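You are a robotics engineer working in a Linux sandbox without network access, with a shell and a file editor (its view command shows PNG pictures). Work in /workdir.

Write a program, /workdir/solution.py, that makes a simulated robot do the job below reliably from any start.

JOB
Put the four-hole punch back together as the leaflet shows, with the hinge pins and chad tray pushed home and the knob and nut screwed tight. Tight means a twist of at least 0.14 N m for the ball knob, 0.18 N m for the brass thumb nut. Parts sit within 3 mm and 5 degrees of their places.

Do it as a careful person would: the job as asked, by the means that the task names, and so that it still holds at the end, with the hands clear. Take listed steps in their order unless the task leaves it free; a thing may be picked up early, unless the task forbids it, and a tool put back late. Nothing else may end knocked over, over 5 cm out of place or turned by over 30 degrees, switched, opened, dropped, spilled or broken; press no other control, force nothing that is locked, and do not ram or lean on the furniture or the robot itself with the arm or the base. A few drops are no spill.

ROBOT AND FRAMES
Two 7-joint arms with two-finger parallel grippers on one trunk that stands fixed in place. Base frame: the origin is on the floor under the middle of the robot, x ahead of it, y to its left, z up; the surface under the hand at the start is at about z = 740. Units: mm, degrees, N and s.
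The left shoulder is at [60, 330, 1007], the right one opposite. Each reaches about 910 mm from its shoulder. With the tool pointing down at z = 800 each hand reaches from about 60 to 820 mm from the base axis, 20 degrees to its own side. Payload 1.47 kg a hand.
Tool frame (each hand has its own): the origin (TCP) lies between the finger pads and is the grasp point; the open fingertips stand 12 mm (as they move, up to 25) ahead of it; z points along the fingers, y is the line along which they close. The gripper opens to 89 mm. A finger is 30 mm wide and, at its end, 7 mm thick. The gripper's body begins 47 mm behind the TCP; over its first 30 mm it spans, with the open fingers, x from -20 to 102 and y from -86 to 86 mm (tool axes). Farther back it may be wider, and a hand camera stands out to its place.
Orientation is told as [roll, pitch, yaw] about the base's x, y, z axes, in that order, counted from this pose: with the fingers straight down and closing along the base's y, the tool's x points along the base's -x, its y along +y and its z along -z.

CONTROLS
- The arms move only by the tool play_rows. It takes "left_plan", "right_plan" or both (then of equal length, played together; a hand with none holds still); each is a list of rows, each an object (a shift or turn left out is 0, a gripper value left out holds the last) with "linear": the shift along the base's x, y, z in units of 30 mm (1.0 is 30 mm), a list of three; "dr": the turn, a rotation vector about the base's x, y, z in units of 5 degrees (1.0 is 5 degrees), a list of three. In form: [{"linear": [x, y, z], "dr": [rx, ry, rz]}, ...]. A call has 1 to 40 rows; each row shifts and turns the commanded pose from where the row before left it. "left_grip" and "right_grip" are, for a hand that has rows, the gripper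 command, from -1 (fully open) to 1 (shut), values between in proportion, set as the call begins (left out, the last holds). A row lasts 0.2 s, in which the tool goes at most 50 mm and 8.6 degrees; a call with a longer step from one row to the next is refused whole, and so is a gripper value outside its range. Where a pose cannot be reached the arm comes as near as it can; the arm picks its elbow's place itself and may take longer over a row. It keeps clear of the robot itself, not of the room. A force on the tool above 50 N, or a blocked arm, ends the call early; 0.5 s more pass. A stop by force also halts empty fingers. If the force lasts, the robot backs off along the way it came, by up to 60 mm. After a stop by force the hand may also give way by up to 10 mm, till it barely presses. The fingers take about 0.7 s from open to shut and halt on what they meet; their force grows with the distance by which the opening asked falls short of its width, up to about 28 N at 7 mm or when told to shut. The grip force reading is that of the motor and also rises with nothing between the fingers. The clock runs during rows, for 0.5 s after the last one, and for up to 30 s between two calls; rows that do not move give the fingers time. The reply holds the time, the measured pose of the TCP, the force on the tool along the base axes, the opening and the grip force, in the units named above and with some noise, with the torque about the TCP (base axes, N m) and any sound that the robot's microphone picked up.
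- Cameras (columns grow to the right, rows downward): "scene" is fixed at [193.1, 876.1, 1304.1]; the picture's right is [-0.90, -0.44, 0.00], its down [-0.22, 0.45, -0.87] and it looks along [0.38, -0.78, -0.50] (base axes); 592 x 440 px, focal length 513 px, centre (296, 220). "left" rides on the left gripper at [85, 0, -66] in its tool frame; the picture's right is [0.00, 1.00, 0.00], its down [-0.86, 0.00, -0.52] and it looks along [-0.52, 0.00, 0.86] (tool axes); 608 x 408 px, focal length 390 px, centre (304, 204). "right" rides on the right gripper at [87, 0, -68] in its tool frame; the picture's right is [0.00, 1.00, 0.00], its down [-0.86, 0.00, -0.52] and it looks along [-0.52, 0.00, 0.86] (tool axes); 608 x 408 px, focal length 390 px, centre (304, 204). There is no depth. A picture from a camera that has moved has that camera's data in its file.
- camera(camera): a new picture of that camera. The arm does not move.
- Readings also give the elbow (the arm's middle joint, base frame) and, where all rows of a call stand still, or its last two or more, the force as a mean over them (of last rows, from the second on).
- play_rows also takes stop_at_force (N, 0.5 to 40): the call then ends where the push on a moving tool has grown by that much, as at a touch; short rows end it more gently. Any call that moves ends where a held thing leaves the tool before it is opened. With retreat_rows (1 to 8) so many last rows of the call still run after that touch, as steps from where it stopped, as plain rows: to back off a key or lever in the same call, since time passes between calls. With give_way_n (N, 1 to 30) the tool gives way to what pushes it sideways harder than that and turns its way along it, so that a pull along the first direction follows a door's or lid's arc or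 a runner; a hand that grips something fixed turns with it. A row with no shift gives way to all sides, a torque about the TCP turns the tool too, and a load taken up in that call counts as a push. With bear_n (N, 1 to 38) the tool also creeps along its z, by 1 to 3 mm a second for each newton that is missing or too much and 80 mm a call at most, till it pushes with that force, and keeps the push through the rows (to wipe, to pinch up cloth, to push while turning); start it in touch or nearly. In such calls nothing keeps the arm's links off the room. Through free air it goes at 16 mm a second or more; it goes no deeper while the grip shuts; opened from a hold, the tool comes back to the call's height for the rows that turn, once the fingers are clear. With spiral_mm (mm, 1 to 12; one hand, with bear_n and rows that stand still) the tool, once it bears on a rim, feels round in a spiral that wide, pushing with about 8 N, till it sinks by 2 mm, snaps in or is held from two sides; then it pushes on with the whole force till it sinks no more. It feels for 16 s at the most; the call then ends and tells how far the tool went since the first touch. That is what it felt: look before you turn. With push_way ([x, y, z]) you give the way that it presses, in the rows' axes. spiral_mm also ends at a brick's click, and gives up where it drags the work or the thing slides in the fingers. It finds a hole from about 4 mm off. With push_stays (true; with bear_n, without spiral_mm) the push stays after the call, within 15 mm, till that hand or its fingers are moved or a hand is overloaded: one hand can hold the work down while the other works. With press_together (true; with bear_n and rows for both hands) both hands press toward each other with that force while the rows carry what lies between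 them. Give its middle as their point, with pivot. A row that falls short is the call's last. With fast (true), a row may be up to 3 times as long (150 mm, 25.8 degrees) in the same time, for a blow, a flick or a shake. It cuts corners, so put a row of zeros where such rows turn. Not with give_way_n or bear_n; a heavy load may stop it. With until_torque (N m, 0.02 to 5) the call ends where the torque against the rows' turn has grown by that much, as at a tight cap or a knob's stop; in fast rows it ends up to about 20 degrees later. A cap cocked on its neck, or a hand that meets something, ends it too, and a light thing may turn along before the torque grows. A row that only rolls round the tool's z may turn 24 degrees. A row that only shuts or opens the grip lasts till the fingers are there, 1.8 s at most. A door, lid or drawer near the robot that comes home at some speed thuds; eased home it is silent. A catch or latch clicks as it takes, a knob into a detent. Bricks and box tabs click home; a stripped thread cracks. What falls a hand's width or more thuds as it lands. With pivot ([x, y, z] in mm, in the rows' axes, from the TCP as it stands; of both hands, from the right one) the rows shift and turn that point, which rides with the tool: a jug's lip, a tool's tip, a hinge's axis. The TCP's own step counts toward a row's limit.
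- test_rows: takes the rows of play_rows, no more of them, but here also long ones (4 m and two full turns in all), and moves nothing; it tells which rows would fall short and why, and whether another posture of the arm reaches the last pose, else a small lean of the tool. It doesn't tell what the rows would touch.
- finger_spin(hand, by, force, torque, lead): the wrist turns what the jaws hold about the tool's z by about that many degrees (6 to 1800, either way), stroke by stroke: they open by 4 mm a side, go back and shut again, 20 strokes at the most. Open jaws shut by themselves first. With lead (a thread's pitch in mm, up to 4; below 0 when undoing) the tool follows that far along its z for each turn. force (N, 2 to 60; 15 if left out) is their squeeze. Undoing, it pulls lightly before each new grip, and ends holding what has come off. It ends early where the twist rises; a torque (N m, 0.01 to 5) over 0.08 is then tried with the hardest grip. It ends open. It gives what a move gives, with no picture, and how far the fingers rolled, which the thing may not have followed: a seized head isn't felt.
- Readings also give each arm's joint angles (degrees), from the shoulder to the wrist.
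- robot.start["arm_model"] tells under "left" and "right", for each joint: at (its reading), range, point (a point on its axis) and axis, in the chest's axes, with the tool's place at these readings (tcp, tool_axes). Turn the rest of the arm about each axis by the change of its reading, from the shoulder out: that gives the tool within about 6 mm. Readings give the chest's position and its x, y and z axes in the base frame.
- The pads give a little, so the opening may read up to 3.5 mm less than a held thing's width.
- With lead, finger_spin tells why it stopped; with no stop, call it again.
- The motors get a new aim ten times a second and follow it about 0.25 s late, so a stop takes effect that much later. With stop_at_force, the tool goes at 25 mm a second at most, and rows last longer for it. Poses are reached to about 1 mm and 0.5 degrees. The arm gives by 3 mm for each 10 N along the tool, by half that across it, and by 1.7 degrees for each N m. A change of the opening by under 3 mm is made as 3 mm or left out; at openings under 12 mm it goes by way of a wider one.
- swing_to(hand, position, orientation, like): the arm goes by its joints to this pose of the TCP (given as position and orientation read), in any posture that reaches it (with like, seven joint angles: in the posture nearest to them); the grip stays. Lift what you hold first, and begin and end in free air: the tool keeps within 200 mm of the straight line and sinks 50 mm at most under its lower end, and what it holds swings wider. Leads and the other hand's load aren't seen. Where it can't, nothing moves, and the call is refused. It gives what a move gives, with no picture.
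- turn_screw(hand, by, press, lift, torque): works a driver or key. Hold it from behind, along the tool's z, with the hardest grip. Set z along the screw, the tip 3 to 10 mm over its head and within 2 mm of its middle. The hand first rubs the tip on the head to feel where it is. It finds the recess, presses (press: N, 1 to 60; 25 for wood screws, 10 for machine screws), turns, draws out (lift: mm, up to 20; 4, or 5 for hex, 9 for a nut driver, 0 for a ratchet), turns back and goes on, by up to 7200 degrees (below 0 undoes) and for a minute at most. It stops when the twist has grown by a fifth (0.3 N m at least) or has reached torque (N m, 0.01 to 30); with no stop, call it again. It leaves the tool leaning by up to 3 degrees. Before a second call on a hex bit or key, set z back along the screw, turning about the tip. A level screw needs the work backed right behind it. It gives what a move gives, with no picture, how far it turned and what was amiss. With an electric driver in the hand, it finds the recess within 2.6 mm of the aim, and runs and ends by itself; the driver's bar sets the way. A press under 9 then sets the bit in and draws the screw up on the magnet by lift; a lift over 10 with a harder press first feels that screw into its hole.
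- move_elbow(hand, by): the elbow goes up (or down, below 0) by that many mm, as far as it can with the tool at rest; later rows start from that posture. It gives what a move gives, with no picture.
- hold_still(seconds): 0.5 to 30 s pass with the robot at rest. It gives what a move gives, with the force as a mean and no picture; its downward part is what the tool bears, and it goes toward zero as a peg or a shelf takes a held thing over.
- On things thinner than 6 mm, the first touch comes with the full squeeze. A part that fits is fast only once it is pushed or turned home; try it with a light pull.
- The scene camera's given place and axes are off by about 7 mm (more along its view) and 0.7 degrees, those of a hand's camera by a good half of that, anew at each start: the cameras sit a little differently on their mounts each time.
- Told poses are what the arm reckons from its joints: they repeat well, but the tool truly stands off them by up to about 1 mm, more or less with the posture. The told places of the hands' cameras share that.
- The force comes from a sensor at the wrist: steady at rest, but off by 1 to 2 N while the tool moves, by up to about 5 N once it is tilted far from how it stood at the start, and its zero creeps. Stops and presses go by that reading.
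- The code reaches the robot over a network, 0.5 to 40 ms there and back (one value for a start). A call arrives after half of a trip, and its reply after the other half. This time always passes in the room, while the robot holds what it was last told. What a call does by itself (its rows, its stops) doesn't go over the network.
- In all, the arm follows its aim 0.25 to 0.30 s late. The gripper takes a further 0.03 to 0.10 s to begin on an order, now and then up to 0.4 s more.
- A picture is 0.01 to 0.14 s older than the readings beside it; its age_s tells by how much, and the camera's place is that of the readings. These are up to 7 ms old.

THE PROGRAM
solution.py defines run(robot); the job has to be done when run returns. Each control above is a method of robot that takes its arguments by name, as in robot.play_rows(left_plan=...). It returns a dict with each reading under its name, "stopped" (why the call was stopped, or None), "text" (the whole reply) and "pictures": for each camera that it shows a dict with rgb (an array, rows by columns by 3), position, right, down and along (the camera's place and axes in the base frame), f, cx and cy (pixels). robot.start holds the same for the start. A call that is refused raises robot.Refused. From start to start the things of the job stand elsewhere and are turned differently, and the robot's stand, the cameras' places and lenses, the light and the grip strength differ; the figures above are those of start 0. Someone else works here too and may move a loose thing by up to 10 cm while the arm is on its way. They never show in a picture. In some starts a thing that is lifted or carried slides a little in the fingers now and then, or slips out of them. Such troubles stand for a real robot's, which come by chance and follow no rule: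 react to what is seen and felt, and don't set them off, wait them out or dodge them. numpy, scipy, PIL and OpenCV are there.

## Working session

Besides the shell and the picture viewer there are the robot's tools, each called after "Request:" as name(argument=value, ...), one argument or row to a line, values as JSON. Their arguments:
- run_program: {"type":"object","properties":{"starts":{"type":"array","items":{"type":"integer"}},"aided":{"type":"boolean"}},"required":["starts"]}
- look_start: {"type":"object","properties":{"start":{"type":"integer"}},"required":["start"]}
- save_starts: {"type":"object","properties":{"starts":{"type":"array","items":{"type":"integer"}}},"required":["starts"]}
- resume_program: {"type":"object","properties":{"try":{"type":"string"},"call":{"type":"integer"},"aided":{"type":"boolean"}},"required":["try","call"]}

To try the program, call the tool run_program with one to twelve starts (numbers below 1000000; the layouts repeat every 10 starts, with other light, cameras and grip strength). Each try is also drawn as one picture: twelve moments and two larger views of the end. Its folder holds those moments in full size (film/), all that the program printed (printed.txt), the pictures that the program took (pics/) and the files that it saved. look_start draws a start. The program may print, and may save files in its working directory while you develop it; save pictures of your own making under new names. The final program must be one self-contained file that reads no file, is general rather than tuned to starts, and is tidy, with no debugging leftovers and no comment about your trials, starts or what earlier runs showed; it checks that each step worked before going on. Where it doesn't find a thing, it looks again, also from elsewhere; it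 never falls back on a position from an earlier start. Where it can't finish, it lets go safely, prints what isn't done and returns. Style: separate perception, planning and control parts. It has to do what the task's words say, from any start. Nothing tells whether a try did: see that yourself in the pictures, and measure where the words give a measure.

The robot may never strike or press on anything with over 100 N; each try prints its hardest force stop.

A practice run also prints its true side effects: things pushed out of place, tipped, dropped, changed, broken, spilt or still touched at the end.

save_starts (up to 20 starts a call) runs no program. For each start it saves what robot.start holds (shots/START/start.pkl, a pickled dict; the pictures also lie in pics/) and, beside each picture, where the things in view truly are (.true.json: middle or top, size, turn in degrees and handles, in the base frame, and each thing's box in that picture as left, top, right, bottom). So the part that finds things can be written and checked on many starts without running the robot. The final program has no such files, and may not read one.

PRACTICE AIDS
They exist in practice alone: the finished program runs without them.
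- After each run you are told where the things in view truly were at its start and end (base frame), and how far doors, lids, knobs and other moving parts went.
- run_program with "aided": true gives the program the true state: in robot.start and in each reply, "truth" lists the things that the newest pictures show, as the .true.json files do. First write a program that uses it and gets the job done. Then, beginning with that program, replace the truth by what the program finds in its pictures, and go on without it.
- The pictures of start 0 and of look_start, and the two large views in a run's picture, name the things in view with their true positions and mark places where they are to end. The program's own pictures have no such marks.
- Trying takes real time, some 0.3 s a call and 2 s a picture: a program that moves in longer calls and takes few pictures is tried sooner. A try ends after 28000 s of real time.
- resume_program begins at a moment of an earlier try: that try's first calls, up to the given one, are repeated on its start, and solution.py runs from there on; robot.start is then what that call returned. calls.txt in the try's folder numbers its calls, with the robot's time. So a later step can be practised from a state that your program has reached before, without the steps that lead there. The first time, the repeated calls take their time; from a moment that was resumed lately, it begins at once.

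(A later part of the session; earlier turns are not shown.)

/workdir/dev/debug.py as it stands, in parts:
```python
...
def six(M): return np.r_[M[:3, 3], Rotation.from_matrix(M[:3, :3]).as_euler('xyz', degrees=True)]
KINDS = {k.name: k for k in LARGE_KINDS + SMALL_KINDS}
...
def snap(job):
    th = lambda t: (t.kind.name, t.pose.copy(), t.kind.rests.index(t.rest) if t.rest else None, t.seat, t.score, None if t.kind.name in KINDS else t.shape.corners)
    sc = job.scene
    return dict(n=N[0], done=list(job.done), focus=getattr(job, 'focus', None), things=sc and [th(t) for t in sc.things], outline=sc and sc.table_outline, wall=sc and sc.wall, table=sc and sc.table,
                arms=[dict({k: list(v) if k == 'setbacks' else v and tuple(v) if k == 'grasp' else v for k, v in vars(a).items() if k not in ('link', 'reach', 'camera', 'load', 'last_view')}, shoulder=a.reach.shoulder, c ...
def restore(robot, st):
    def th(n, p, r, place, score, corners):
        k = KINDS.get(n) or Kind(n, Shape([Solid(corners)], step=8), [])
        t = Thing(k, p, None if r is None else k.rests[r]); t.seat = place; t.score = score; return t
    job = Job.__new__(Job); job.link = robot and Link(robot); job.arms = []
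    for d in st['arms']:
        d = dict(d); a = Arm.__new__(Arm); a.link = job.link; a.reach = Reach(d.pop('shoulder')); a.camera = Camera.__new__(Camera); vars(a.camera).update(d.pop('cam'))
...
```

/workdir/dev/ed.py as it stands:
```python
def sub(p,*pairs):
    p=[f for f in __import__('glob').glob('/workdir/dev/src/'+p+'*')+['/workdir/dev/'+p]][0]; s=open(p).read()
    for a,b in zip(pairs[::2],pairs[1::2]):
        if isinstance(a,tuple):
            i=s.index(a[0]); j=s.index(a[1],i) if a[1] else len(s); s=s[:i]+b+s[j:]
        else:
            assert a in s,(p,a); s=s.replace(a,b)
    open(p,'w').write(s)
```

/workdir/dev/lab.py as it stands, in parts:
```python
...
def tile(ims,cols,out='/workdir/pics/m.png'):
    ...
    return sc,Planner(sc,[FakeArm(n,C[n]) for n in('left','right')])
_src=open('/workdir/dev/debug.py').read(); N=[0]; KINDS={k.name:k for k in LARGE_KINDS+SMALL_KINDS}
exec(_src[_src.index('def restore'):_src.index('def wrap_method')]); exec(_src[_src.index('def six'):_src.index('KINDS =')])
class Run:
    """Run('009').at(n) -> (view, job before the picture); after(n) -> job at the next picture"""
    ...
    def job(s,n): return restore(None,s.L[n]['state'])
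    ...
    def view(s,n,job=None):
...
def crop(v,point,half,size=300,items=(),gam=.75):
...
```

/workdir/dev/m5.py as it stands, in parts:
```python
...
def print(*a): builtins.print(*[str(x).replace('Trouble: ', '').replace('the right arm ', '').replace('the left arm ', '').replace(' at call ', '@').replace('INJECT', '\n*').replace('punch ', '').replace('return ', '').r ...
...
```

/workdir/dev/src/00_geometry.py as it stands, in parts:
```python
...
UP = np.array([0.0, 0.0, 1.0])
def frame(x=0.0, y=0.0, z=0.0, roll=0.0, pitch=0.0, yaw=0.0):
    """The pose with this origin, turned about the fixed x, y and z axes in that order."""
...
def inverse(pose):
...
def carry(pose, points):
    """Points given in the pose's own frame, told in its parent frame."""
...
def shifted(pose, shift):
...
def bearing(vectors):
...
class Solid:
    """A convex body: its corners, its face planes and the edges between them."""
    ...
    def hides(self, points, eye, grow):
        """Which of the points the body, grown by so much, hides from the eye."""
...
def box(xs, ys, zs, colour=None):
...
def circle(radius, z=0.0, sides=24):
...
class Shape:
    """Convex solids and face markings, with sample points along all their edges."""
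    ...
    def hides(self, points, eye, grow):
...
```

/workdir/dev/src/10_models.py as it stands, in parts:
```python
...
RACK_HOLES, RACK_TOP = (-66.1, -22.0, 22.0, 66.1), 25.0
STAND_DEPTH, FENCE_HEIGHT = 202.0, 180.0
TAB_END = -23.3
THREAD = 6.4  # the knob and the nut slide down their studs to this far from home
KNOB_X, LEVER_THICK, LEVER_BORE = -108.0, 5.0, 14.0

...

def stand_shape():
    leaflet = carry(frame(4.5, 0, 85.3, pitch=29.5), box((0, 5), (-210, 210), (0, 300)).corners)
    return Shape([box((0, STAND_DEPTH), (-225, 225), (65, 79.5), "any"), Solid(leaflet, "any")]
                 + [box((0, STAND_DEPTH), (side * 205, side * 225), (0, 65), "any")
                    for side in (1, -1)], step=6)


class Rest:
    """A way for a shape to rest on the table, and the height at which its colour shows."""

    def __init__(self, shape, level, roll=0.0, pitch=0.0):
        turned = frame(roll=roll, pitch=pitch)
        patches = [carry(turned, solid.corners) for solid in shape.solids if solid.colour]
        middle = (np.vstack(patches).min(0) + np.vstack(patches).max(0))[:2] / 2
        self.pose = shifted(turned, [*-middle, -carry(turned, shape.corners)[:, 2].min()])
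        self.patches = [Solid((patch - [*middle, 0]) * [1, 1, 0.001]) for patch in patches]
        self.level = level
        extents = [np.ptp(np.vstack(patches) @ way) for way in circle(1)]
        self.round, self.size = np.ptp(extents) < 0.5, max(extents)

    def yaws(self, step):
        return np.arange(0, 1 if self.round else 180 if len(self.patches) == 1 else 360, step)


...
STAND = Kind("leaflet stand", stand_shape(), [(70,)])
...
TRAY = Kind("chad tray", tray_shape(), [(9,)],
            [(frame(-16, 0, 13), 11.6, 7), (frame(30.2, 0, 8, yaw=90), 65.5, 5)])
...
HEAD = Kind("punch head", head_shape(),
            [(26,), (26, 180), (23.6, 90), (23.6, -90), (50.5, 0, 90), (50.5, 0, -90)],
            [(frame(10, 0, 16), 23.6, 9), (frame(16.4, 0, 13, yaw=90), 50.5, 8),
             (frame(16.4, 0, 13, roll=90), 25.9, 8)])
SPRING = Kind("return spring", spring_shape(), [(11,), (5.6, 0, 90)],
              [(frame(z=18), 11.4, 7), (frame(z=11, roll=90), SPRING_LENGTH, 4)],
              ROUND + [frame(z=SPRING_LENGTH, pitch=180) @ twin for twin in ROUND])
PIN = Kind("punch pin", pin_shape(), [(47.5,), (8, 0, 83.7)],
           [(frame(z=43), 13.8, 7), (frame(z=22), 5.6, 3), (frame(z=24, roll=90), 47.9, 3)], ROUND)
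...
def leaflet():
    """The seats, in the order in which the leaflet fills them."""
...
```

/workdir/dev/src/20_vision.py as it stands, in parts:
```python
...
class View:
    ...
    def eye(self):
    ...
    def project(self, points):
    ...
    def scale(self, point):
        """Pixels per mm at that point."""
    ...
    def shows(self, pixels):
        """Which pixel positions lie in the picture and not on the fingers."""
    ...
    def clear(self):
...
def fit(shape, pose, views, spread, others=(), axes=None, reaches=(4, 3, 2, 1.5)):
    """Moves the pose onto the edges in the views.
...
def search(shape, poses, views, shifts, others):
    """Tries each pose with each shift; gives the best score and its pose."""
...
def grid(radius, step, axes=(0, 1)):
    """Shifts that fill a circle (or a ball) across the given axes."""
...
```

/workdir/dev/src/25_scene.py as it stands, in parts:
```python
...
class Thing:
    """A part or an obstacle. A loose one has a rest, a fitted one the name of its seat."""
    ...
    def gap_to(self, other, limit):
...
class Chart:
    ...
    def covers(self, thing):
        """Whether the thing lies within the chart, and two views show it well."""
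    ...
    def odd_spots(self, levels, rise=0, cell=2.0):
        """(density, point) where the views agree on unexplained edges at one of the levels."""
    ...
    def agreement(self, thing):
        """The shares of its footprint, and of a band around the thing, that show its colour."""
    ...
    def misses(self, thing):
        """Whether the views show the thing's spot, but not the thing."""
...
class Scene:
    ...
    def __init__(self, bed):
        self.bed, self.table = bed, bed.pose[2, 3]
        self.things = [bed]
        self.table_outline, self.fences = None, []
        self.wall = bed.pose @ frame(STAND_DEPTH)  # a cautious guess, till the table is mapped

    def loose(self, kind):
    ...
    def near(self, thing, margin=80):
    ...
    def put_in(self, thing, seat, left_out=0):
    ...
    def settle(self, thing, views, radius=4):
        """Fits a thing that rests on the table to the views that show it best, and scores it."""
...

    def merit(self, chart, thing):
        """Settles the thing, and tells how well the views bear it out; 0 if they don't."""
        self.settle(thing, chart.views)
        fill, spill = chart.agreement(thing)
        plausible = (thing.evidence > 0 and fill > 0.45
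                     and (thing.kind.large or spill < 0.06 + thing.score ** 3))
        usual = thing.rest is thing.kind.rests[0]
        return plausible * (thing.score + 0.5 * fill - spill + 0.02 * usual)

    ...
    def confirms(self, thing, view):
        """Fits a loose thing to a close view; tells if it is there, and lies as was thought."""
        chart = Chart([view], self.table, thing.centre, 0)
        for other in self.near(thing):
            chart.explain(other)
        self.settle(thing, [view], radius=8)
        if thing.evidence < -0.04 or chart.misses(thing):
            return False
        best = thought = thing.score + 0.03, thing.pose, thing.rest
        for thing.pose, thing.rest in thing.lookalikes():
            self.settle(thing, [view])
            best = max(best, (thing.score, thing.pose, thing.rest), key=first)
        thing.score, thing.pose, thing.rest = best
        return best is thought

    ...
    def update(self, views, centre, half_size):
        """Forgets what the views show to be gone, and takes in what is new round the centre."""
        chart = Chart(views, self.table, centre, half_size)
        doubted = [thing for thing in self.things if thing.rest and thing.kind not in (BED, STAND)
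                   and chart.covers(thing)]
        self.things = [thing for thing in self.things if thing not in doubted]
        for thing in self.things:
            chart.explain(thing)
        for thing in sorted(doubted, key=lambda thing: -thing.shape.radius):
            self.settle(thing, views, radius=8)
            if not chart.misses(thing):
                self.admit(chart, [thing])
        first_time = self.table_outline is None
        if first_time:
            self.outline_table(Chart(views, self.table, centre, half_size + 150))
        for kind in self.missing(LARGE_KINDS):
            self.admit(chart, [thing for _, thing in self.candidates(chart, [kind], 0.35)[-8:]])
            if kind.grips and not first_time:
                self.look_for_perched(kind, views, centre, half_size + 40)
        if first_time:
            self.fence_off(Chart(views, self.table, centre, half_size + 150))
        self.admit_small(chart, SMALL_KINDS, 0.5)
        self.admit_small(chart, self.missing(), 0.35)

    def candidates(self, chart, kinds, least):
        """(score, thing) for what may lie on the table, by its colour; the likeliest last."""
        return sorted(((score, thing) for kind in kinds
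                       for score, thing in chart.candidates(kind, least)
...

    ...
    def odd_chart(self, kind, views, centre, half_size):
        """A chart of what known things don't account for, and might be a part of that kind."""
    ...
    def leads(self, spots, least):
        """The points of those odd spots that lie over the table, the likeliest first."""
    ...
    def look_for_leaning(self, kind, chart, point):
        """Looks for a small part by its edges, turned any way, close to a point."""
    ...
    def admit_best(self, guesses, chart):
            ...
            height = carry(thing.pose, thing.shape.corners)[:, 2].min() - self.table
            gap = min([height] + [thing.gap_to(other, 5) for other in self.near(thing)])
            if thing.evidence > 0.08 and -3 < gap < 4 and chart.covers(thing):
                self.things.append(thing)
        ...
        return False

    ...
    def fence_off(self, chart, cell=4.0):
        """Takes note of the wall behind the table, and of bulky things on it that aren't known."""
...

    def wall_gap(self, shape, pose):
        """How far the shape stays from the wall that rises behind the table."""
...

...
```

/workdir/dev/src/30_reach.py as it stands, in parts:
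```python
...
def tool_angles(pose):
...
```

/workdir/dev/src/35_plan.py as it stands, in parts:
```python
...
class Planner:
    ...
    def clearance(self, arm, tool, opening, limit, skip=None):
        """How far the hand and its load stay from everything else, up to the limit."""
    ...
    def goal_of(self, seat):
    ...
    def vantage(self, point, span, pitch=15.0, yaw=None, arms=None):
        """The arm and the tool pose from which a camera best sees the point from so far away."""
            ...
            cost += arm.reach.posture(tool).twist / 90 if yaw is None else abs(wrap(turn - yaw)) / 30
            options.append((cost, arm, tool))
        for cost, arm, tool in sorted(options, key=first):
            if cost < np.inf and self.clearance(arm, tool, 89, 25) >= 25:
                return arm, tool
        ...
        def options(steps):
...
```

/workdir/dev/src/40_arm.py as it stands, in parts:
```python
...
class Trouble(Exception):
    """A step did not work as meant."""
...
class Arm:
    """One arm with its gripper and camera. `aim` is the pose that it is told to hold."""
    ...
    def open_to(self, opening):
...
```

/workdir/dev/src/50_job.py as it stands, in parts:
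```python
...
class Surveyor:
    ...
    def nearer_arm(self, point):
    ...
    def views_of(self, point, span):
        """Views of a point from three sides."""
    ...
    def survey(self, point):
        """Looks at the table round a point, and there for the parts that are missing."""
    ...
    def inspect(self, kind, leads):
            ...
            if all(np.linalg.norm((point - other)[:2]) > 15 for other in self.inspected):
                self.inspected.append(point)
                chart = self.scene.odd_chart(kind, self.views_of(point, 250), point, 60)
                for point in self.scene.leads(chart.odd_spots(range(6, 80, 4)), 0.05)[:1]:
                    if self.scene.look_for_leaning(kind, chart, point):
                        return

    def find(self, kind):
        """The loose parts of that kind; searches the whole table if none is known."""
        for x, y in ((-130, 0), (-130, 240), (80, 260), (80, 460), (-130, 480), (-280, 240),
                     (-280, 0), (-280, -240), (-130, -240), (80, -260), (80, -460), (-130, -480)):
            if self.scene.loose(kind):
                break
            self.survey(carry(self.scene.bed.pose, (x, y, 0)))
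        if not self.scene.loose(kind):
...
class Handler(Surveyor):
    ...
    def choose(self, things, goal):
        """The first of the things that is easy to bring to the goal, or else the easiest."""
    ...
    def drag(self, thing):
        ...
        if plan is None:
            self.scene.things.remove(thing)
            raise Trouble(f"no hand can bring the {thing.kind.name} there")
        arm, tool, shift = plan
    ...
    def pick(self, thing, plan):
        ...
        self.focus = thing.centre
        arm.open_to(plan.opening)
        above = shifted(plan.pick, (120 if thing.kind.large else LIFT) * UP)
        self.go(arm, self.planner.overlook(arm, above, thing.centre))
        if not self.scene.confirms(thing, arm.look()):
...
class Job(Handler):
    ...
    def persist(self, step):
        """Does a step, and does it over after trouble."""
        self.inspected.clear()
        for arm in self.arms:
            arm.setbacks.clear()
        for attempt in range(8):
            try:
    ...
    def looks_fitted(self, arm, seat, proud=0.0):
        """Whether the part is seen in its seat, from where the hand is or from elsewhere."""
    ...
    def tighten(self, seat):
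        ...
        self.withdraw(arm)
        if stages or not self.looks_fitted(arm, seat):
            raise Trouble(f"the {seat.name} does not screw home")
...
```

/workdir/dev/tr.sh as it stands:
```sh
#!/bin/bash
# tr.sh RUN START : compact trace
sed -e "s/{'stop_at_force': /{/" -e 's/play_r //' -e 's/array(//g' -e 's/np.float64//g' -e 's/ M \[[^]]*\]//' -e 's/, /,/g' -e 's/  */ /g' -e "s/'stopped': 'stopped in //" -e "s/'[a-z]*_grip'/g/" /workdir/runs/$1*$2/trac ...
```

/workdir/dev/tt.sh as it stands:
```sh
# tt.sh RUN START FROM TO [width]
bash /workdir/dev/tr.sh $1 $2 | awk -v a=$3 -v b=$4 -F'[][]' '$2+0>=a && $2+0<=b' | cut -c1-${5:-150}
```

```bash
cd /workdir/dev; sh tt.sh 031 90 146 170 170 | grep -vE "^\[(149|15[89]|16[0-5])\] [0-9]"; echo; sh tt.sh 031 94 66 90 170 | grep -vE "^\[(7[89]|8[0-5])\] [0-9]"; echo;  sh tt.sh 031 91 630 655 170 | grep -vE "^\[(64[0-7])\] [0-9]"; grep -h update ../runs/031_start90/trace.txt ../runs/031_start94/trace.txt ../runs/031_start91/trace.txt | grep -oE "^\[[0-9]+\]|head\([-0-9,]*\)|tray\([-0-9,]*\)" | tr '\n' ' '
```

```text
[147] 212.1 r 10 [630.9,132.3,877.9] [-0.1,-9.7,-1.0] F [0.3,0.1,0.0] w 31.5 0.1 j [43,58,45,-137] el 1116.0 
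[148] pick punch head [ 494.91 -111.91 744.49] right 6.8 [ -0. -10. -45.85] [ 0. -10. -0.99] [ 6.63 0. 29.9 ]
[151] 215.5 r 10 [522.8,-140.9,816.8] [0.0,-9.9,-46.1] F [0.3,0.0,-0.3] w 31.5 0.0 j [46,18,124,-104] el 1272.0 
[152] confirms punch head [0.1 0.21 0. 0. 0. 0.13] 0.7 True
[154] 217.5 r 6 [484.7,-100.6,792.0] [0.0,-10.0,-45.6] F [-0.1,0.4,-0.1] w 31.5 0.2 j [50,18,128,-96] el 1268.9 
[155] 219.2 r 6 {5} [484.6,-100.1,761.6] [0.0,-10.0,-45.6] F [0.4,0.1,-0.1] w 31.5 0.0 j [49,23,128,-96] el 1258.0 
[156] 220.4 r 1 {g: 1.0} [484.6,-100.1,761.6] [0.0,-10.0,-45.6] F [0.4,0.0,0.1] w 0.0 22.4 j [49,23,128,-96] el 1258.0 
[157] 221.3 r 1 {g: 0.29} [484.6,-100.1,761.6] [0.0,-10.0,-45.6] F [0.4,0.0,0.0] w 32.1 0.0 j [49,23,128,-96] el 1258.0 
[157] TROUBLE
[157] ===== recover 157
[167] 232.4 r 12 [495.1,-42.4,961.9] [-0.2,5.0,-89.8] F [0.4,0.2,-0.2] w 88.5 0.0 j [40,8,108,-62] el 1289.0 
[168] update 2s bed(619,12)0/0.57 stan(798,12)0/0.69 plat(455,292)0/0.72 rack(666,338)0/0.79 nut(312,-258)0/0.77 pin(610,326)0/0.55 pin(760,409)0/0.64 pin(853,255)0/0.36 
[168] ===== punch head 4
[169] 237.0 l 1 {g: 0.11} [330.2,480.1,1050.1] [0.2,0.1,60.0] F [0.0,-0.2,-0.1] w 38.7 0.1 j [3,-37,133,-134] el 1270.1 

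[67] 90.5 r 16 [632.4,-71.1,886.1] [-0.1,-10.0,-0.7] F [0.1,-0.1,0.1] w 40.0 0.2 j [22,28,95,-148] el 1240.0 
[68] pick punch head [ 687.7 -342.54 752.12] right 4.8 [ 0. -10. -62.33] [ -0. -10. -0.71] [ 6.63 0. 29.9 ]
[69] 91.2 r 1 {g: 0.11} [632.5,-71.0,886.2] [-0.1,-10.0,-0.7] F [-0.1,0.0,0.2] w 40.0 0.1 j [22,28,95,-148] el 1240.0 
[71] 97.5 r 27 [706.5,-377.8,825.0] [0.0,-10.1,-62.6] F [-0.1,-0.1,0.1] w 40.0 0.1 j [6,40,86,-117] el 1198.1 
[72] confirms punch head [0.38 0.47 0. 0. 0. 0.01] 0.73 True
[74] 99.5 r 6 [680.9,-329.1,799.4] [-0.1,-10.1,-62.6] F [-0.1,-0.1,0.4] w 40.0 0.2 j [10,38,94,-110] el 1207.0 
[75] 101.2 r 6 {5} [681.3,-329.0,769.5] [0.0,-10.1,-62.6] F [-0.1,-0.1,0.3] w 40.0 0.1 j [10,41,94,-110] el 1195.0 
[76] 102.4 r 1 {g: 1.0} [681.3,-329.0,769.5] [0.0,-10.1,-62.4] F [-0.3,-0.3,0.2] w 0.0 22.8 j [10,41,95,-110] el 1195.0 
[77] 103.5 r 1 {g: 0.11} [681.3,-329.0,769.5] [0.0,-10.1,-62.4] F [-0.2,-0.3,0.2] w 40.0 0.1 j [10,41,95,-110] el 1195.0 
[77] TROUBLE
[77] ===== recover 77
[87] 113.8 r 10 [705.7,-275.8,969.0] [0.0,5.0,-104.9] F [-0.1,0.1,-0.1] w 88.6 0.0 j [8,36,67,-75] el 1213.1 
[88] update 2s bed(615,48)0/0.47 stan(792,16)0/0.60 tray(402,-293)0/0.56 plat(440,311)0/0.70 rack(639,333)0/0.77 pin(449,-22)0/0.47 head(514,-142)0/0.56 pin(386,77)0/0.53
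[88] ===== punch head 1
[89] 117.1 r 1 {g: 0.11} [705.7,-275.7,968.8] [0.0,5.0,-104.9] F [-0.2,-0.1,0.1] w 39.6 0.0 j [8,36,67,-75] el 1213.1 

[630] 980.7 r 3 {g: 0.29} [513.8,85.6,802.8] [0.0,-0.4,132.8] F [0.6,-0.7,0.4] w 31.6 0.1 j [45,39,90,88] el 1202.8 
[631] 982.0 r 4 [514.5,85.9,832.8] [0.0,-0.4,132.7] F [0.3,-0.8,0.1] w 31.6 0.1 j [45,36,89,88] el 1212.9 
[632] shortfall thumb nut [3. 0.52]
[632] ===== chad tray
[632] pick chad tray [ 299.92 -352.98 743.78] right 5.2 [ 0. -10. 175.68] [ -0. -10. -1.23] [-19.5 0. 33.45]
[633] 983.1 r 1 {g: 0.38} [514.5,85.9,832.7] [0.0,-0.4,132.7] F [0.3,-0.8,0.2] w 27.6 0.0 j [45,36,89,88] el 1212.9 
[635] 989.3 r 24 [287.9,-352.4,883.2] [0.0,-10.1,175.9] F [0.6,-0.8,0.4] w 27.6 0.1 j [20,-39,160,13] el 1265.1 
[636] confirms chad tray [ 1.86 0.72 0. 0. 0. -0.07] 0.69 True
[638] 991.7 r 8 [342.1,-356.9,791.9] [0.0,-10.2,175.9] F [0.7,-0.6,0.5] w 27.6 0.0 j [28,-10,157,5] el 1303.0 
[639] 993.4 r 6 {5} [341.2,-356.4,772.9] [-0.1,-10.1,176.0] F [0.3,-0.6,0.0] w 27.6 0.1 j [29,-5,158,3] el 1303.0 {row 6 (right hand): touch'}
[639] TROUBLE
[639] ===== recover 639
[650] 1008.5 r 12 [335.2,-292.8,964.3] [-0.1,4.9,-120.0] F [0.3,-0.7,0.4] w 88.4 0.1 j [-1,-42,153,-61] el 1259.0 
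[651] update 1s bed(541,-75)0/0.61 stan(727,-77)0/0.48 rack(598,250)0/0.75 tray(299,-353)0/0.62
[651] ===== chad tray
[651] pick chad tray [ 299.61 -353.52 743.78] right 5.2 [ 0. -10. 175.73] [ -0. -10. -1.23] [-19.5 0. 33.45]
[652] 1011.3 r 1 {g: 0.38} [335.0,-292.8,964.2] [-0.1,4.9,-119.9] F [0.3,-0.7,0.4] w 27.2 0.1 j [-1,-42,153,-61] el 1259.0 
[654] 1014.1 r 11 [288.9,-352.5,883.8] [0.0,-10.1,175.7] F [0.4,-0.7,0.4] w 27.2 0.2 j [-22,-36,161,-10] el 1273.0 
[655] confirms chad tray [ 2.41 -0.81 0. 0. 0. -0.01] 0.68 True
[62] tray(395,-237) head(494,-111) head(684,-309) head(537,-408) head(572,-241) [168] tray(395,-237) head(521,-165) [62] tray(402,-293) head(514,-142) head(687,-342) head(738,-260) head(565,-358) [88] tray(402,-293) head(514,-142) head(738,-260) head(565,-357) head(779,-374) [255] tray(402,-293) [280] tray(402,-293) [60] tray(299,-352) head(352,-166) head(431,-128) head(472,-478) head(563,-353) [651] tray(299,-353) 
```

```bash
cd /workdir/dev; cp -r src /tmp/src_bak8; cat > /tmp/e.py <<'E'
from ed import sub
sub('10',('def stand_shape():','class Rest:'),'''def stand_shape(slip=np.eye(4)):
    """The stand, with the leaflet's board so far off its middle."""
    return Shape([box((0, STAND_DEPTH), (-225, 225), (65, 79.5), "any"),
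                  Solid(carry(slip, BOARD.corners), "any")]
                 + [box((0, STAND_DEPTH), (side * 205, side * 225), (0, 65), "any")
                    for side in (1, -1)], step=6)


''',
'STAND_DEPTH, FENCE_HEIGHT = 202.0, 180.0\n','''STAND_DEPTH, FENCE_HEIGHT = 202.0, 180.0
BOARD = Shape([Solid(carry(frame(4.5, 0, 85.3, pitch=29.5),
                           box((0, 5), (-210, 210), (0, 300)).corners))], step=6)
''')
sub('25','''        if first_time:
            self.fence_off(''','''        if first_time:
            for stand in self.loose(STAND):
                self.fit_board(stand, views)
            self.fence_off(''',
'''    def candidates(self, chart, kinds, least):''','''    def fit_board(self, stand, views):
        """Finds where the leaflet's board stands on its stand."""
        poses = [stand.pose @ frame(yaw=yaw) for yaw in np.arange(-4, 4.1, 0.5)]
        pose = search(BOARD, poses, views, grid(30, 1), ())[1]
        pose = fit(BOARD, pose, views, (3, 3, 0, 0, 0, 2))
        for _ in range(2):
            stand.shape = stand_shape(inverse(stand.pose) @ pose)
            self.settle(stand, views)

    def candidates(self, chart, kinds, least):''')
E
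PYTHONPATH=. python /tmp/e.py; cat > /tmp/q.py <<'E'
exec(open("lab.py").read())
ims=[]
for r in sys.argv[1:]:
    R=Run(r); n0=[n for n in R.ns if R.L[n]['state']['outline'] is not None][0]; j=R.job(n0); st=j.scene.loose(STAND)[0]
    V=[R.view(n,j) for n in R.ns if n<n0]
    if len(V)!=18: print(r,len(V)); continue
    V=[V[i] for i in (0,1,5,6,7,8,9,13,14,15,16,17,2,10)]
    p0=st.pose; s0=st.score; t=time.time(); j.scene.fit_board(st,V)
    c=st.shape.solids[1].corners; d=c-BOARD.corners
    print(r,six(inverse(p0)@st.pose)[[0,1,5]],round(s0,2),round(st.score,2),d.mean(0),np.ptp(d[:,0]).round(1),round(time.time()-t))
    for side in (1,-1):
        p=carry(st.pose,(25,side*215,110))
        v=max([v for v in V if v.shows(v.project(p[None]))[0]] or V,key=lambda v:-np.linalg.norm(v.project(p)-[304,250])+100*v.scale(p))
        ims.append(crop(v,p,70,200,[(st.shape,st.pose)]))
tile(ims[:12],6)
E
python /tmp/q.py 031_start91 031_start92 031_start93 031_start94 028_start82 028_start84 031_start90 028_start81 028_start83 027_start75 027_start76 026_start77 026_start78 027_start79 027_start71 027_start74
```

```text
031_start91 [-0.02  0.14  0.  ] 0.48 0.61 [-5.45 -8.99  0.  ] 1.0 2
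031_start92 [-0.05  0.04 -0.02] 0.55 0.74 [ 4.44 16.54  0.  ] 3.8 2
031_start93 [-0.01  0.   -0.  ] 0.55 0.71 [ 0.2  -2.53  0.  ] 11.2 2
031_start94 [-0.01 -0.04 -0.  ] 0.6 0.73 [  3.59 -11.72   0.  ] 5.2 2
028_start82 [-0.03  0.02 -0.01] 0.56 0.74 [ 4.4 16.7  0. ] 3.8 2
028_start84 [-0.03 -0.02  0.  ] 0.62 0.76 [  3.51 -11.32   0.  ] 4.9 2
031_start90 [-0.03 -0.1   0.01] 0.69 0.69 [0.1  0.13 0.  ] 0.1 2
028_start81 [-0.04  0.06 -0.01] 0.5 0.66 [-5.37 -9.79  0.  ] 0.8 2
028_start83 [-0.01 -0.   -0.  ] 0.57 0.71 [ 0.21 -2.64  0.  ] 11.2 2
027_start75 [-0.04  0.01 -0.01] 0.71 0.73 [0.08 0.02 0.  ] 0.1 2
027_start76 [ 0.   0.1 -0. ] 0.71 0.73 [ 0.1 -0.2  0. ] 0.0 2
026_start77 [-0.   -0.1   0.01] 0.69 0.7 [0.02 0.35 0.  ] 0.1 2
026_start78 [-0.01 -0.04  0.  ] 0.73 0.73 [0.02 0.09 0.  ] 0.0 2
027_start79 [-0.04  0.08  0.  ] 0.73 0.73 [ 0.1  -0.44  0.  ] 0.1 2
027_start71 [-0.06 -0.07 -0.01] 0.52 0.68 [-5.36 -9.64  0.  ] 0.7 2
027_start74 [-3.03  1.24 -0.88] 0.45 0.75 [  3.51 -10.82   0.  ] 5.1 2
```

View /workdir/pics/m.png

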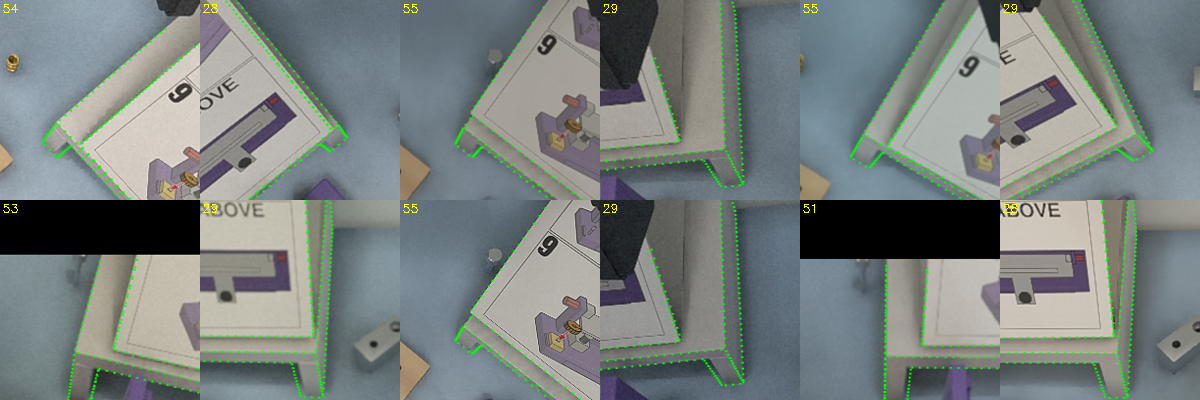

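```bash
cd /workdir/dev; cat > /tmp/e.py <<'E'
from ed import sub
sub('25','''            for stand in self.loose(STAND):
                self.fit_board(stand, views)
            self.fence_off(''','''            self.fence_off(''',
('    def fit_board(','    def candidates(self, chart'),'',
('    def merit(','        usual ='),'''    def fit_board(self, stand, views):
        """Finds where the leaflet's board stands on its stand, and settles the two together."""
        poses = [stand.pose @ frame(yaw=yaw) for yaw in np.arange(-4, 4.1, 0.5)]
        pose = search(BOARD, poses, views, grid(30, 1), ())[1]
        pose = fit(BOARD, pose, views, (3, 3, 0, 0, 0, 2))
        for _ in range(2):
            stand.shape = stand_shape(inverse(stand.pose) @ pose)
            self.settle(stand, views)

    def standoff(self, thing):
        """The gap to the nearest other thing; below zero if they overlap. The tray is hollow."""
        return min([5] + [max(thing.gap_to(other, 5), 0 if other.kind is TRAY else -5)
                          for other in self.near(thing)])

    def has_room(self, thing):
        """Whether a small part can be where it seems to be."""
        refuted = sum(np.linalg.norm(thing.centre - point) < 15 for point in self.mirages)
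        return refuted < 2 and self.standoff(thing) > -3

    def dismiss(self, thing):
        """Forgets a thing that could not be taken, and takes note of the place if it was faint."""
        self.things.remove(thing)
        if thing.evidence < 0.2:
            self.mirages.append(thing.centre)

    def merit(self, chart, thing):
        """Settles the thing, and tells how well the views bear it out; 0 if they don't."""
        self.settle(thing, chart.views)
        if thing.kind is STAND:
            self.fit_board(thing, chart.views)
        fill, spill = chart.agreement(thing)
        plausible = thing.evidence > 0 and fill > 0.45 and (
            thing.kind.large or (spill < 0.06 + thing.score ** 3 and self.has_room(thing)))
''',
'''            gap = min([height] + [thing.gap_to(other, 5) for other in self.near(thing)])
            if thing.evidence > 0.08 and -3 < gap < 4 and chart.covers(thing):''',
'''            if (thing.evidence > 0.08 and -3 < min(height, self.standoff(thing)) < 4
                    and self.has_room(thing) and chart.covers(thing)):''',
'''        self.table_outline, self.fences = None, []
''','''        self.table_outline, self.fences = None, []
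        self.mirages = []  # where a part seemed to be in the present step, but was not got
''')
sub('debug.py',"None if t.kind.name in KINDS else t.shape.corners)","t.shape.solids[1].corners if t.kind is STAND else None if t.kind.name in KINDS else t.shape.corners)",
"t.score = score; return t","""t.score = score
        if k is STAND and corners is not None: t.shape = Shape([s if i != 1 else Solid(corners, 'any') for i, s in enumerate(k.shape.solids)], step=6)
        return t""")
E
PYTHONPATH=. python /tmp/e.py; (python t23.py ../runs/031* ../runs/028* > /tmp/a.txt &  python t23.py ../runs/027* ../runs/026* > /tmp/b.txt; wait); cat /tmp/a.txt /tmp/b.txt
```

```text
90 26 stand:68 tray:61 plate:71 rack:79 knob:77 head:56,52,53,57 stop:71 nut:76 pin:50,47 spring:70,68,59,62 pin:55,63,35,65 2 207 [1283.  600.] []
91 24 stand:60 tray:62 plate:70 rack:74 knob:77 head:53,56,58,55 stop:70 nut:71 pin:50,49 spring:64,62,63,63 pin:56,54,57,60 1 207 [1271.  600.] []
92 20 stand:73 tray:61 plate:69 rack:77 knob:75 head:58,56,53,54 stop:73 nut:78 pin:49,50 spring:67,60,65,63 pin:43,63,66,66 1 207 [ 601. 1223.] []
93 22 stand:70 tray:62 plate:72 rack:77 knob:77 head:60,59,59,56 stop:70 nut:79 pin:49,53 spring:66,68,62,65 pin:60,66,61,61 1 207 [1280.  600.] []
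94 24 stand:72 tray:56 plate:69 rack:78 knob:73 head:56,53,53,56 stop:75 nut:77 pin:47,53 spring:67,62,61,56 pin:53,29,55,63 1 207 [1300.  604.] []
81 27 stand:65 tray:66 plate:71 rack:77 knob:73 head:55,55,57,56 stop:70 nut:75 pin:52,52 spring:64,63,61,65 pin:62,57,53,63 1 207 [1247.  601.] []
82 23 stand:74 tray:60 plate:70 rack:79 knob:78 head:57,54,54,55 stop:73 nut:78 pin:51,51 spring:67,64,64,66 pin:64,67,64,49 1 207 [ 600. 1206.] []
83 21 stand:71 tray:62 plate:71 rack:79 knob:75 head:59,61,60,54 stop:69 nut:78 pin:52,51 spring:67,66,66,58 pin:60,65,62,65 2 207 [1279.  600.] []
84 25 stand:76 tray:62 plate:70 rack:78 knob:74 head:60,57,55,60 stop:78 nut:78 pin:46,51 spring:64,64,62,70 pin:54,33,62,57 1 207 [1325.  599.] []
70 26 stand:68 tray:62 plate:71 rack:80 knob:76 head:58,54,56,57 stop:72 nut:78 pin:54,46 spring:66,63,69,63 pin:53,32,66,62 2 207 [1283.  601.] []
71 20 stand:68 tray:65 plate:72 rack:79 knob:79 head:53,59,57,58 stop:72 nut:76 pin:53,52 spring:63,62,62,60 pin:60,52,57,63 1 207 [1248.  601.] []
74 21 stand:75 tray:61 plate:71 rack:79 knob:75 head:58,57,55,62 stop:78 nut:78 pin:52,49 spring:63,60,67,62 pin:51,62,38,67 1 207 [1321.  599.] []
75 23 stand:72 tray:64 plate:69 rack:79 knob:81 head:55,58,58,55 stop:71 nut:80 pin:51,47 spring:66,65,64,62 pin:59,64,58,63 4 207 [ 602. 1384.] []
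76 21 stand:73 tray:64 plate:68 rack:79 knob:76 head:58,61,56,56 stop:70 nut:79 pin:46,53 spring:62,63,61,71 pin:53,64,63,58 1 207 [ 601. 1220.] []
79 25 stand:73 tray:60 plate:71 rack:82 knob:75 head:60,56,58,54 stop:69 nut:78 pin:50,56 spring:63,70,68,64 pin:48,63,63,64 2 207 [1289.  701.] []
70 26 stand:69 tray:62 plate:70 rack:80 knob:75 head:59,55,57,58 stop:72 nut:77 pin:53,47 spring:67,68,63,64 pin:52,66,62,33 2 207 [1274.  601.] []
73 26 stand:67 tray:62 plate:69 rack:73 knob:75 head:58,57,55,59 stop:69 nut:75 pin:49,51 spring:65,64,63,60 pin:56,55,61,57 2 207 [1279.  600.] []
76 21 stand:73 tray:63 plate:67 rack:77 knob:75 head:57,62,56,56 stop:71 nut:80 pin:46,52 spring:61,63,70,62 pin:62,53,55,65 1 207 [ 601. 1251.] []
77 25 stand:70 tray:62 plate:72 rack:79 knob:77 head:55,55,56,58 stop:77 nut:78 pin:49,47 spring:61,64,61,66 pin:60,61,53,65 2 207 [1280.  634.] []
78 19 stand:73 tray:67 plate:71 rack:80 knob:76 head:57,59,59,58 stop:74 nut:77 pin:51,51 spring:67,66,61,63 pin:63,64,60,38/1 3 207 [ 695. 1312.] []
```

```bash
cd /workdir/dev; cat > /tmp/e.py <<'E'
from ed import sub
sub('25',('    def dismiss(','    def merit('),'''    def dismiss(self, thing):
        """Forgets a part that could not be taken, and takes note of the place."""
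        self.things.remove(thing)
        self.mirages.append(thing.centre)

''','''        if thing.evidence < -0.04 or chart.misses(thing):
''','''        if thing.evidence < -0.04 or (thing.evidence < 0.15 and chart.misses(thing)):
            self.dismiss(thing)
''',
'''    def wall_gap(''','''    def screens(self, point, eye):
        """Whether the leaflet's stand hides the point from the eye."""
        return any(stand.shape.hides(carry(inverse(stand.pose), [point]),
                                     carry(inverse(stand.pose), eye), 5)[0]
                   for stand in self.loose(STAND))

    def wall_gap(''')
sub('35','''            options.append((cost, arm, tool))
        for cost, arm, tool in sorted(options, key=first):
            if cost < np.inf and self.clearance(arm, tool, 89''','''            cost += 6 * self.scene.screens(point, (tool @ arm.camera.mount)[:3, 3])
            options.append((cost, arm, tool))
        for cost, arm, tool in sorted(options, key=first):
            if cost < np.inf and self.clearance(arm, tool, 89''')
sub('50','''            self.scene.things.remove(thing)
            raise Trouble(f"no hand can bring''','''            self.scene.dismiss(thing)
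            raise Trouble(f"no hand can bring''',
'''            arm.open_to(plan.opening)
            raise Trouble(f"the fingers missed the {thing''','''            arm.open_to(plan.opening)
            self.scene.dismiss(thing)
            raise Trouble(f"the fingers missed the {thing''',
'''        self.inspected.clear()
''','''        self.inspected.clear()
        if self.scene:
            self.scene.mirages.clear()
''',
'''                self.inspected.append(point)
                chart = self.scene.odd_chart(kind, self.views_of(point, 250), point, 60)
                for point in self.scene.leads(chart.odd_spots(range(6, 80, 4)), 0.05)[:1]:
                    if self.scene.look_for_leaning(kind, chart, point):
                        return
''','''                chart = self.scene.odd_chart(kind, self.views_of(point, 250), point, 60)
                for nearby in self.scene.leads(chart.odd_spots(range(6, 80, 4)), 0.05)[:1]:
                    if self.scene.look_for_leaning(kind, chart, nearby):
                        return
                self.inspected.append(point)
''',
('        for x, y in ((-130, 0), (-130, 240)','            if self.scene.loose(kind):'),'''        for x, y in ((-410, 0), (-410, 240), (-110, 245), (-200, 460), (-410, 480), (-560, 240),
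                     (-560, 0), (-560, -240), (-410, -240), (-110, -245), (-200, -460), (-410, -480)):
''','self.survey(carry(self.scene.bed.pose, (x, y, 0)))','self.survey(carry(self.scene.wall, (x, y, 0)))',
'if stages or not self.looks_fitted(arm, seat):','if stages or not self.looks_fitted(arm, seat, seat.thread / 4):')
E
PYTHONPATH=. python /tmp/e.py; cat > /tmp/q.py <<'E'
exec(open("lab.py").read())
Arm.pose=property(lambda a:a.aim); Arm.opening=29; Arm.last_joint=-100
for r in sys.argv[1:]:
    R=Run(r); n0=[n for n in R.ns if R.L[n]['state']['outline'] is not None][0]; j=R.job(n0); st=j.scene.loose(STAND)[0]
    V=[R.view(n,j) for n in R.ns if n<n0]; j.scene.fit_board(st,V); P=j.planner
    for s in leaflet()[:8]: j.scene.put_in(Thing(s.kind,None),s)
    j.scene.things=[t for t in j.scene.things if not (t.rest and t.kind in (HEAD,SPRING))]
    for th in j.scene.loose(PIN):
        if th.gap_to(st,80)<80:
            for s in leaflet()[8:12:3]:
                t=time.time(); _,p=j.choose([th],P.goal_of(s)); print(r,th.centre,round(th.gap_to(st,80)),s.name,p and (round(p.cost,1),tool_angles(p.pick),p.rest,[round(float(P.clearance(p.arm,shifted(p.pick,z*UP),p.opening,20,th)),1) for z in (0,30,60,90,130,170,220)]),round(time.time()-t))
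    for y in (245,-245):
        pt=carry(j.scene.wall,(-110,y,0)); arm=j.nearer_arm(pt); ah=bearing(pt-arm.reach.shoulder)
        for turn,pitch in ((10, 20), (40, 0), (110, 5)):
            t=time.time(); a,tool=P.vantage(pt,340,pitch,ah+arm.reach.side*turn,[arm]); print('  ',y,a and (tool_angles(tool).round(),(inverse(st.pose)@tool@arm.camera.mount)[:3,3].round()),round(time.time()-t,1))
E
python /tmp/q.py 031_start92 031_start90 031_start94 026_start78
```

```text
   245 (array([ 0.,  5., 15.]), array([-52., 222., 305.])) 0.1
   245 (array([ 0.,  0., 15.]), array([-77., 219., 291.])) 0.1
   245 (array([  0.,  30., 105.]), array([ 98., 237., 340.])) 0.1
   -245 (array([ 0.,  0., 15.]), array([ -77., -271.,  291.])) 0.1
   -245 (array([0., 0., 0.]), array([ -78., -225.,  291.])) 0.1
   -245 (array([   0.,   30., -105.]), array([ 100., -238.,  340.])) 0.1
031_start90 [853.72 255.22 755.44] 14 punch pin 1 (np.float64(13.6), array([ -0., -30., -45.]), None, [3.3, 3.3, 12.9, 9.0, 5.8, 13.5, 17.2]) 5
031_start90 [853.72 255.22 755.44] 14 punch pin 4 (np.float64(13.9), array([ -0., -30., -45.]), None, [3.3, 3.3, 12.9, 9.0, 5.8, 13.5, 17.2]) 6
   245 (array([ 0., -5.,  0.]), array([-103.,  230.,  275.])) 0.1
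   245 (array([ 0., -5.,  0.]), array([-103.,  230.,  275.])) 0.1
   245 (array([ -0.,  30., 120.]), array([101., 240., 340.])) 0.1
   -245 (array([0., 0., 0.]), array([ -78., -259.,  291.])) 0.1
   -245 (array([  0.,   0., -15.]), array([ -76., -213.,  291.])) 0.1
   -245 (array([   0.,   30., -120.]), array([  99., -239.,  340.])) 0.1
031_start94 [819.14 264.86 763.07] 16 punch pin 1 (np.float64(9.8), array([ -0., -20., -45.]), None, [5.1, 5.4, 15.0, 11.8, 12.5, 20.0, 20.0]) 2
031_start94 [819.14 264.86 763.07] 16 punch pin 4 (np.float64(10.1), array([ -0., -20., -45.]), None, [5.1, 5.4, 15.0, 11.8, 12.5, 20.0, 20.0]) 3
   245 (array([ 0.,  0., 15.]), array([-73., 197., 291.])) 0.1
   245 (array([ 0.,  0., 15.]), array([-73., 197., 291.])) 0.1
   245 (array([ -0.,  30., 120.]), array([101., 239., 340.])) 0.1
   -245 (array([0., 0., 0.]), array([ -79., -247.,  291.])) 0.1
   -245 (array([0., 0., 0.]), array([ -79., -247.,  291.])) 0.1
   -245 (array([0., 0., 0.]), array([ -79., -247.,  291.])) 0.1
026_start78 [685.42 271.69 738.57] 4 punch pin 1 (np.float64(11.6), array([-0.  , 53.7 , 98.93]), None, [7.1, 17.4, 20.0, 20.0, 20.0, 20.0, 20.0]) 0
026_start78 [685.42 271.69 738.57] 4 punch pin 4 (np.float64(11.9), array([-0.  , 53.7 , 98.93]), None, [7.1, 17.4, 20.0, 20.0, 20.0, 20.0, 20.0]) 0
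   245 (array([ 0.,  0., 15.]), array([-74., 206., 291.])) 0.1
   245 (array([ 0.,  0., 15.]), array([-74., 206., 291.])) 0.1
   245 (array([ -0.,  30., 120.]), array([100., 239., 340.])) 0.1
   -245 (array([0., 0., 0.]), array([ -79., -238.,  291.])) 0.1
   -245 (array([0., 0., 0.]), array([ -79., -238.,  291.])) 0.1
   -245 (array([   0.,   30., -120.]), array([ 101., -239.,  340.])) 0.1
```

```bash
cd /workdir/dev; cat > /tmp/e.py <<'E'
from ed import sub
sub('25',('    def screens(','    def wall_gap('),'''    def screens(self, point, eye):
        """From how many of four places round the eye the leaflet's stand hides the point."""
        return sum(stand.shape.hides(carry(inverse(stand.pose), [point]), place, 0)[0]
                   for stand in self.loose(STAND)
                   for place in carry(inverse(stand.pose), eye) + circle(70, sides=4))

''')
sub('35','cost += 6 * self.scene.screens(point, (tool @ arm.camera.mount)[:3, 3])\n','''if cost < np.inf:
                cost += 3 * self.scene.screens(point, (tool @ arm.camera.mount)[:3, 3])
    ''','if cost < np.inf and self.clearance(arm, tool, 89','if self.clearance(arm, tool, 89')
E
PYTHONPATH=. python /tmp/e.py; sed -i "s/^    for th in j.scene.loose(PIN):/    if r[-1]=='2': j.scene.things.append(Thing(PIN,frame(655,426.5,j.scene.table),PIN.rests[0]))\n&/" /tmp/q.py; python /tmp/q.py 031_start92 031_start90; sed -n '/def vantage/,/return None, None/p' src/35_plan.py
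```

```text
031_start92 [655.   426.5  761.52] 11 punch pin 1 (np.float64(8.6), array([  0., -20., -90.]), None, [9.7, 8.4, 7.2, 5.9, 10.9, 9.3, 10.2]) 5
031_start92 [655.   426.5  761.52] 11 punch pin 4 (np.float64(9.1), array([  0., -20., -90.]), None, [9.7, 8.4, 7.2, 5.9, 10.9, 9.3, 10.2]) 6
   245 (array([  0.,   5., -30.]), array([-24., 334., 305.])) 0.1
   245 (array([  0.,   0., -30.]), array([-45., 350., 291.])) 0.1
   245 (array([  0.,   5., -30.]), array([-24., 334., 305.])) 0.1
   -245 (array([ 0.,  0., 15.]), array([ -77., -271.,  291.])) 0.1
   -245 (array([0., 0., 0.]), array([ -78., -225.,  291.])) 0.1
   -245 (array([0., 0., 0.]), array([ -78., -225.,  291.])) 0.1
031_start90 [853.72 255.22 755.44] 14 punch pin 1 (np.float64(13.6), array([ -0., -30., -45.]), None, [3.3, 3.3, 12.9, 9.0, 5.8, 13.5, 17.2]) 5
031_start90 [853.72 255.22 755.44] 14 punch pin 4 (np.float64(13.9), array([ -0., -30., -45.]), None, [3.3, 3.3, 12.9, 9.0, 5.8, 13.5, 17.2]) 6
   245 (array([ 0., -5.,  0.]), array([-103.,  230.,  275.])) 0.1
   245 (array([ 0., -5.,  0.]), array([-103.,  230.,  275.])) 0.1
   245 (array([ 0., -5.,  0.]), array([-103.,  230.,  275.])) 0.1
   -245 (array([0., 0., 0.]), array([ -78., -259.,  291.])) 0.1
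   -245 (array([0., 0., 0.]), array([ -78., -259.,  291.])) 0.1
   -245 (array([0., 0., 0.]), array([ -78., -259.,  291.])) 0.1
    def vantage(self, point, span, pitch=15.0, yaw=None, arms=None):
        """The arm and the tool pose from which a camera best sees the point from so far away."""
        options = []
        for arm, turn, tilt in itertools.product(arms or self.arms, range(-180, 180, 15),
                                                 range(-30, 31, 5)):
            tool = tool_pose((0, 0, 0), turn, tilt)
            tool[:3, 3] = point - carry(tool @ arm.camera.mount, (0, 0, span))
            cost = arm.reach.strain(tool) + arm.reluctance(tool) + abs(tilt - pitch) / 10
            cost += arm.reach.posture(tool).twist / 90 if yaw is None else abs(wrap(turn - yaw)) / 30
            if cost < np.inf:
                cost += 3 * self.scene.screens(point, (tool @ arm.camera.mount)[:3, 3])
                options.append((cost, arm, tool))
        for cost, arm, tool in sorted(options, key=first):
            if self.clearance(arm, tool, 89, 25) >= 25:
                return arm, tool
        return None, None
```

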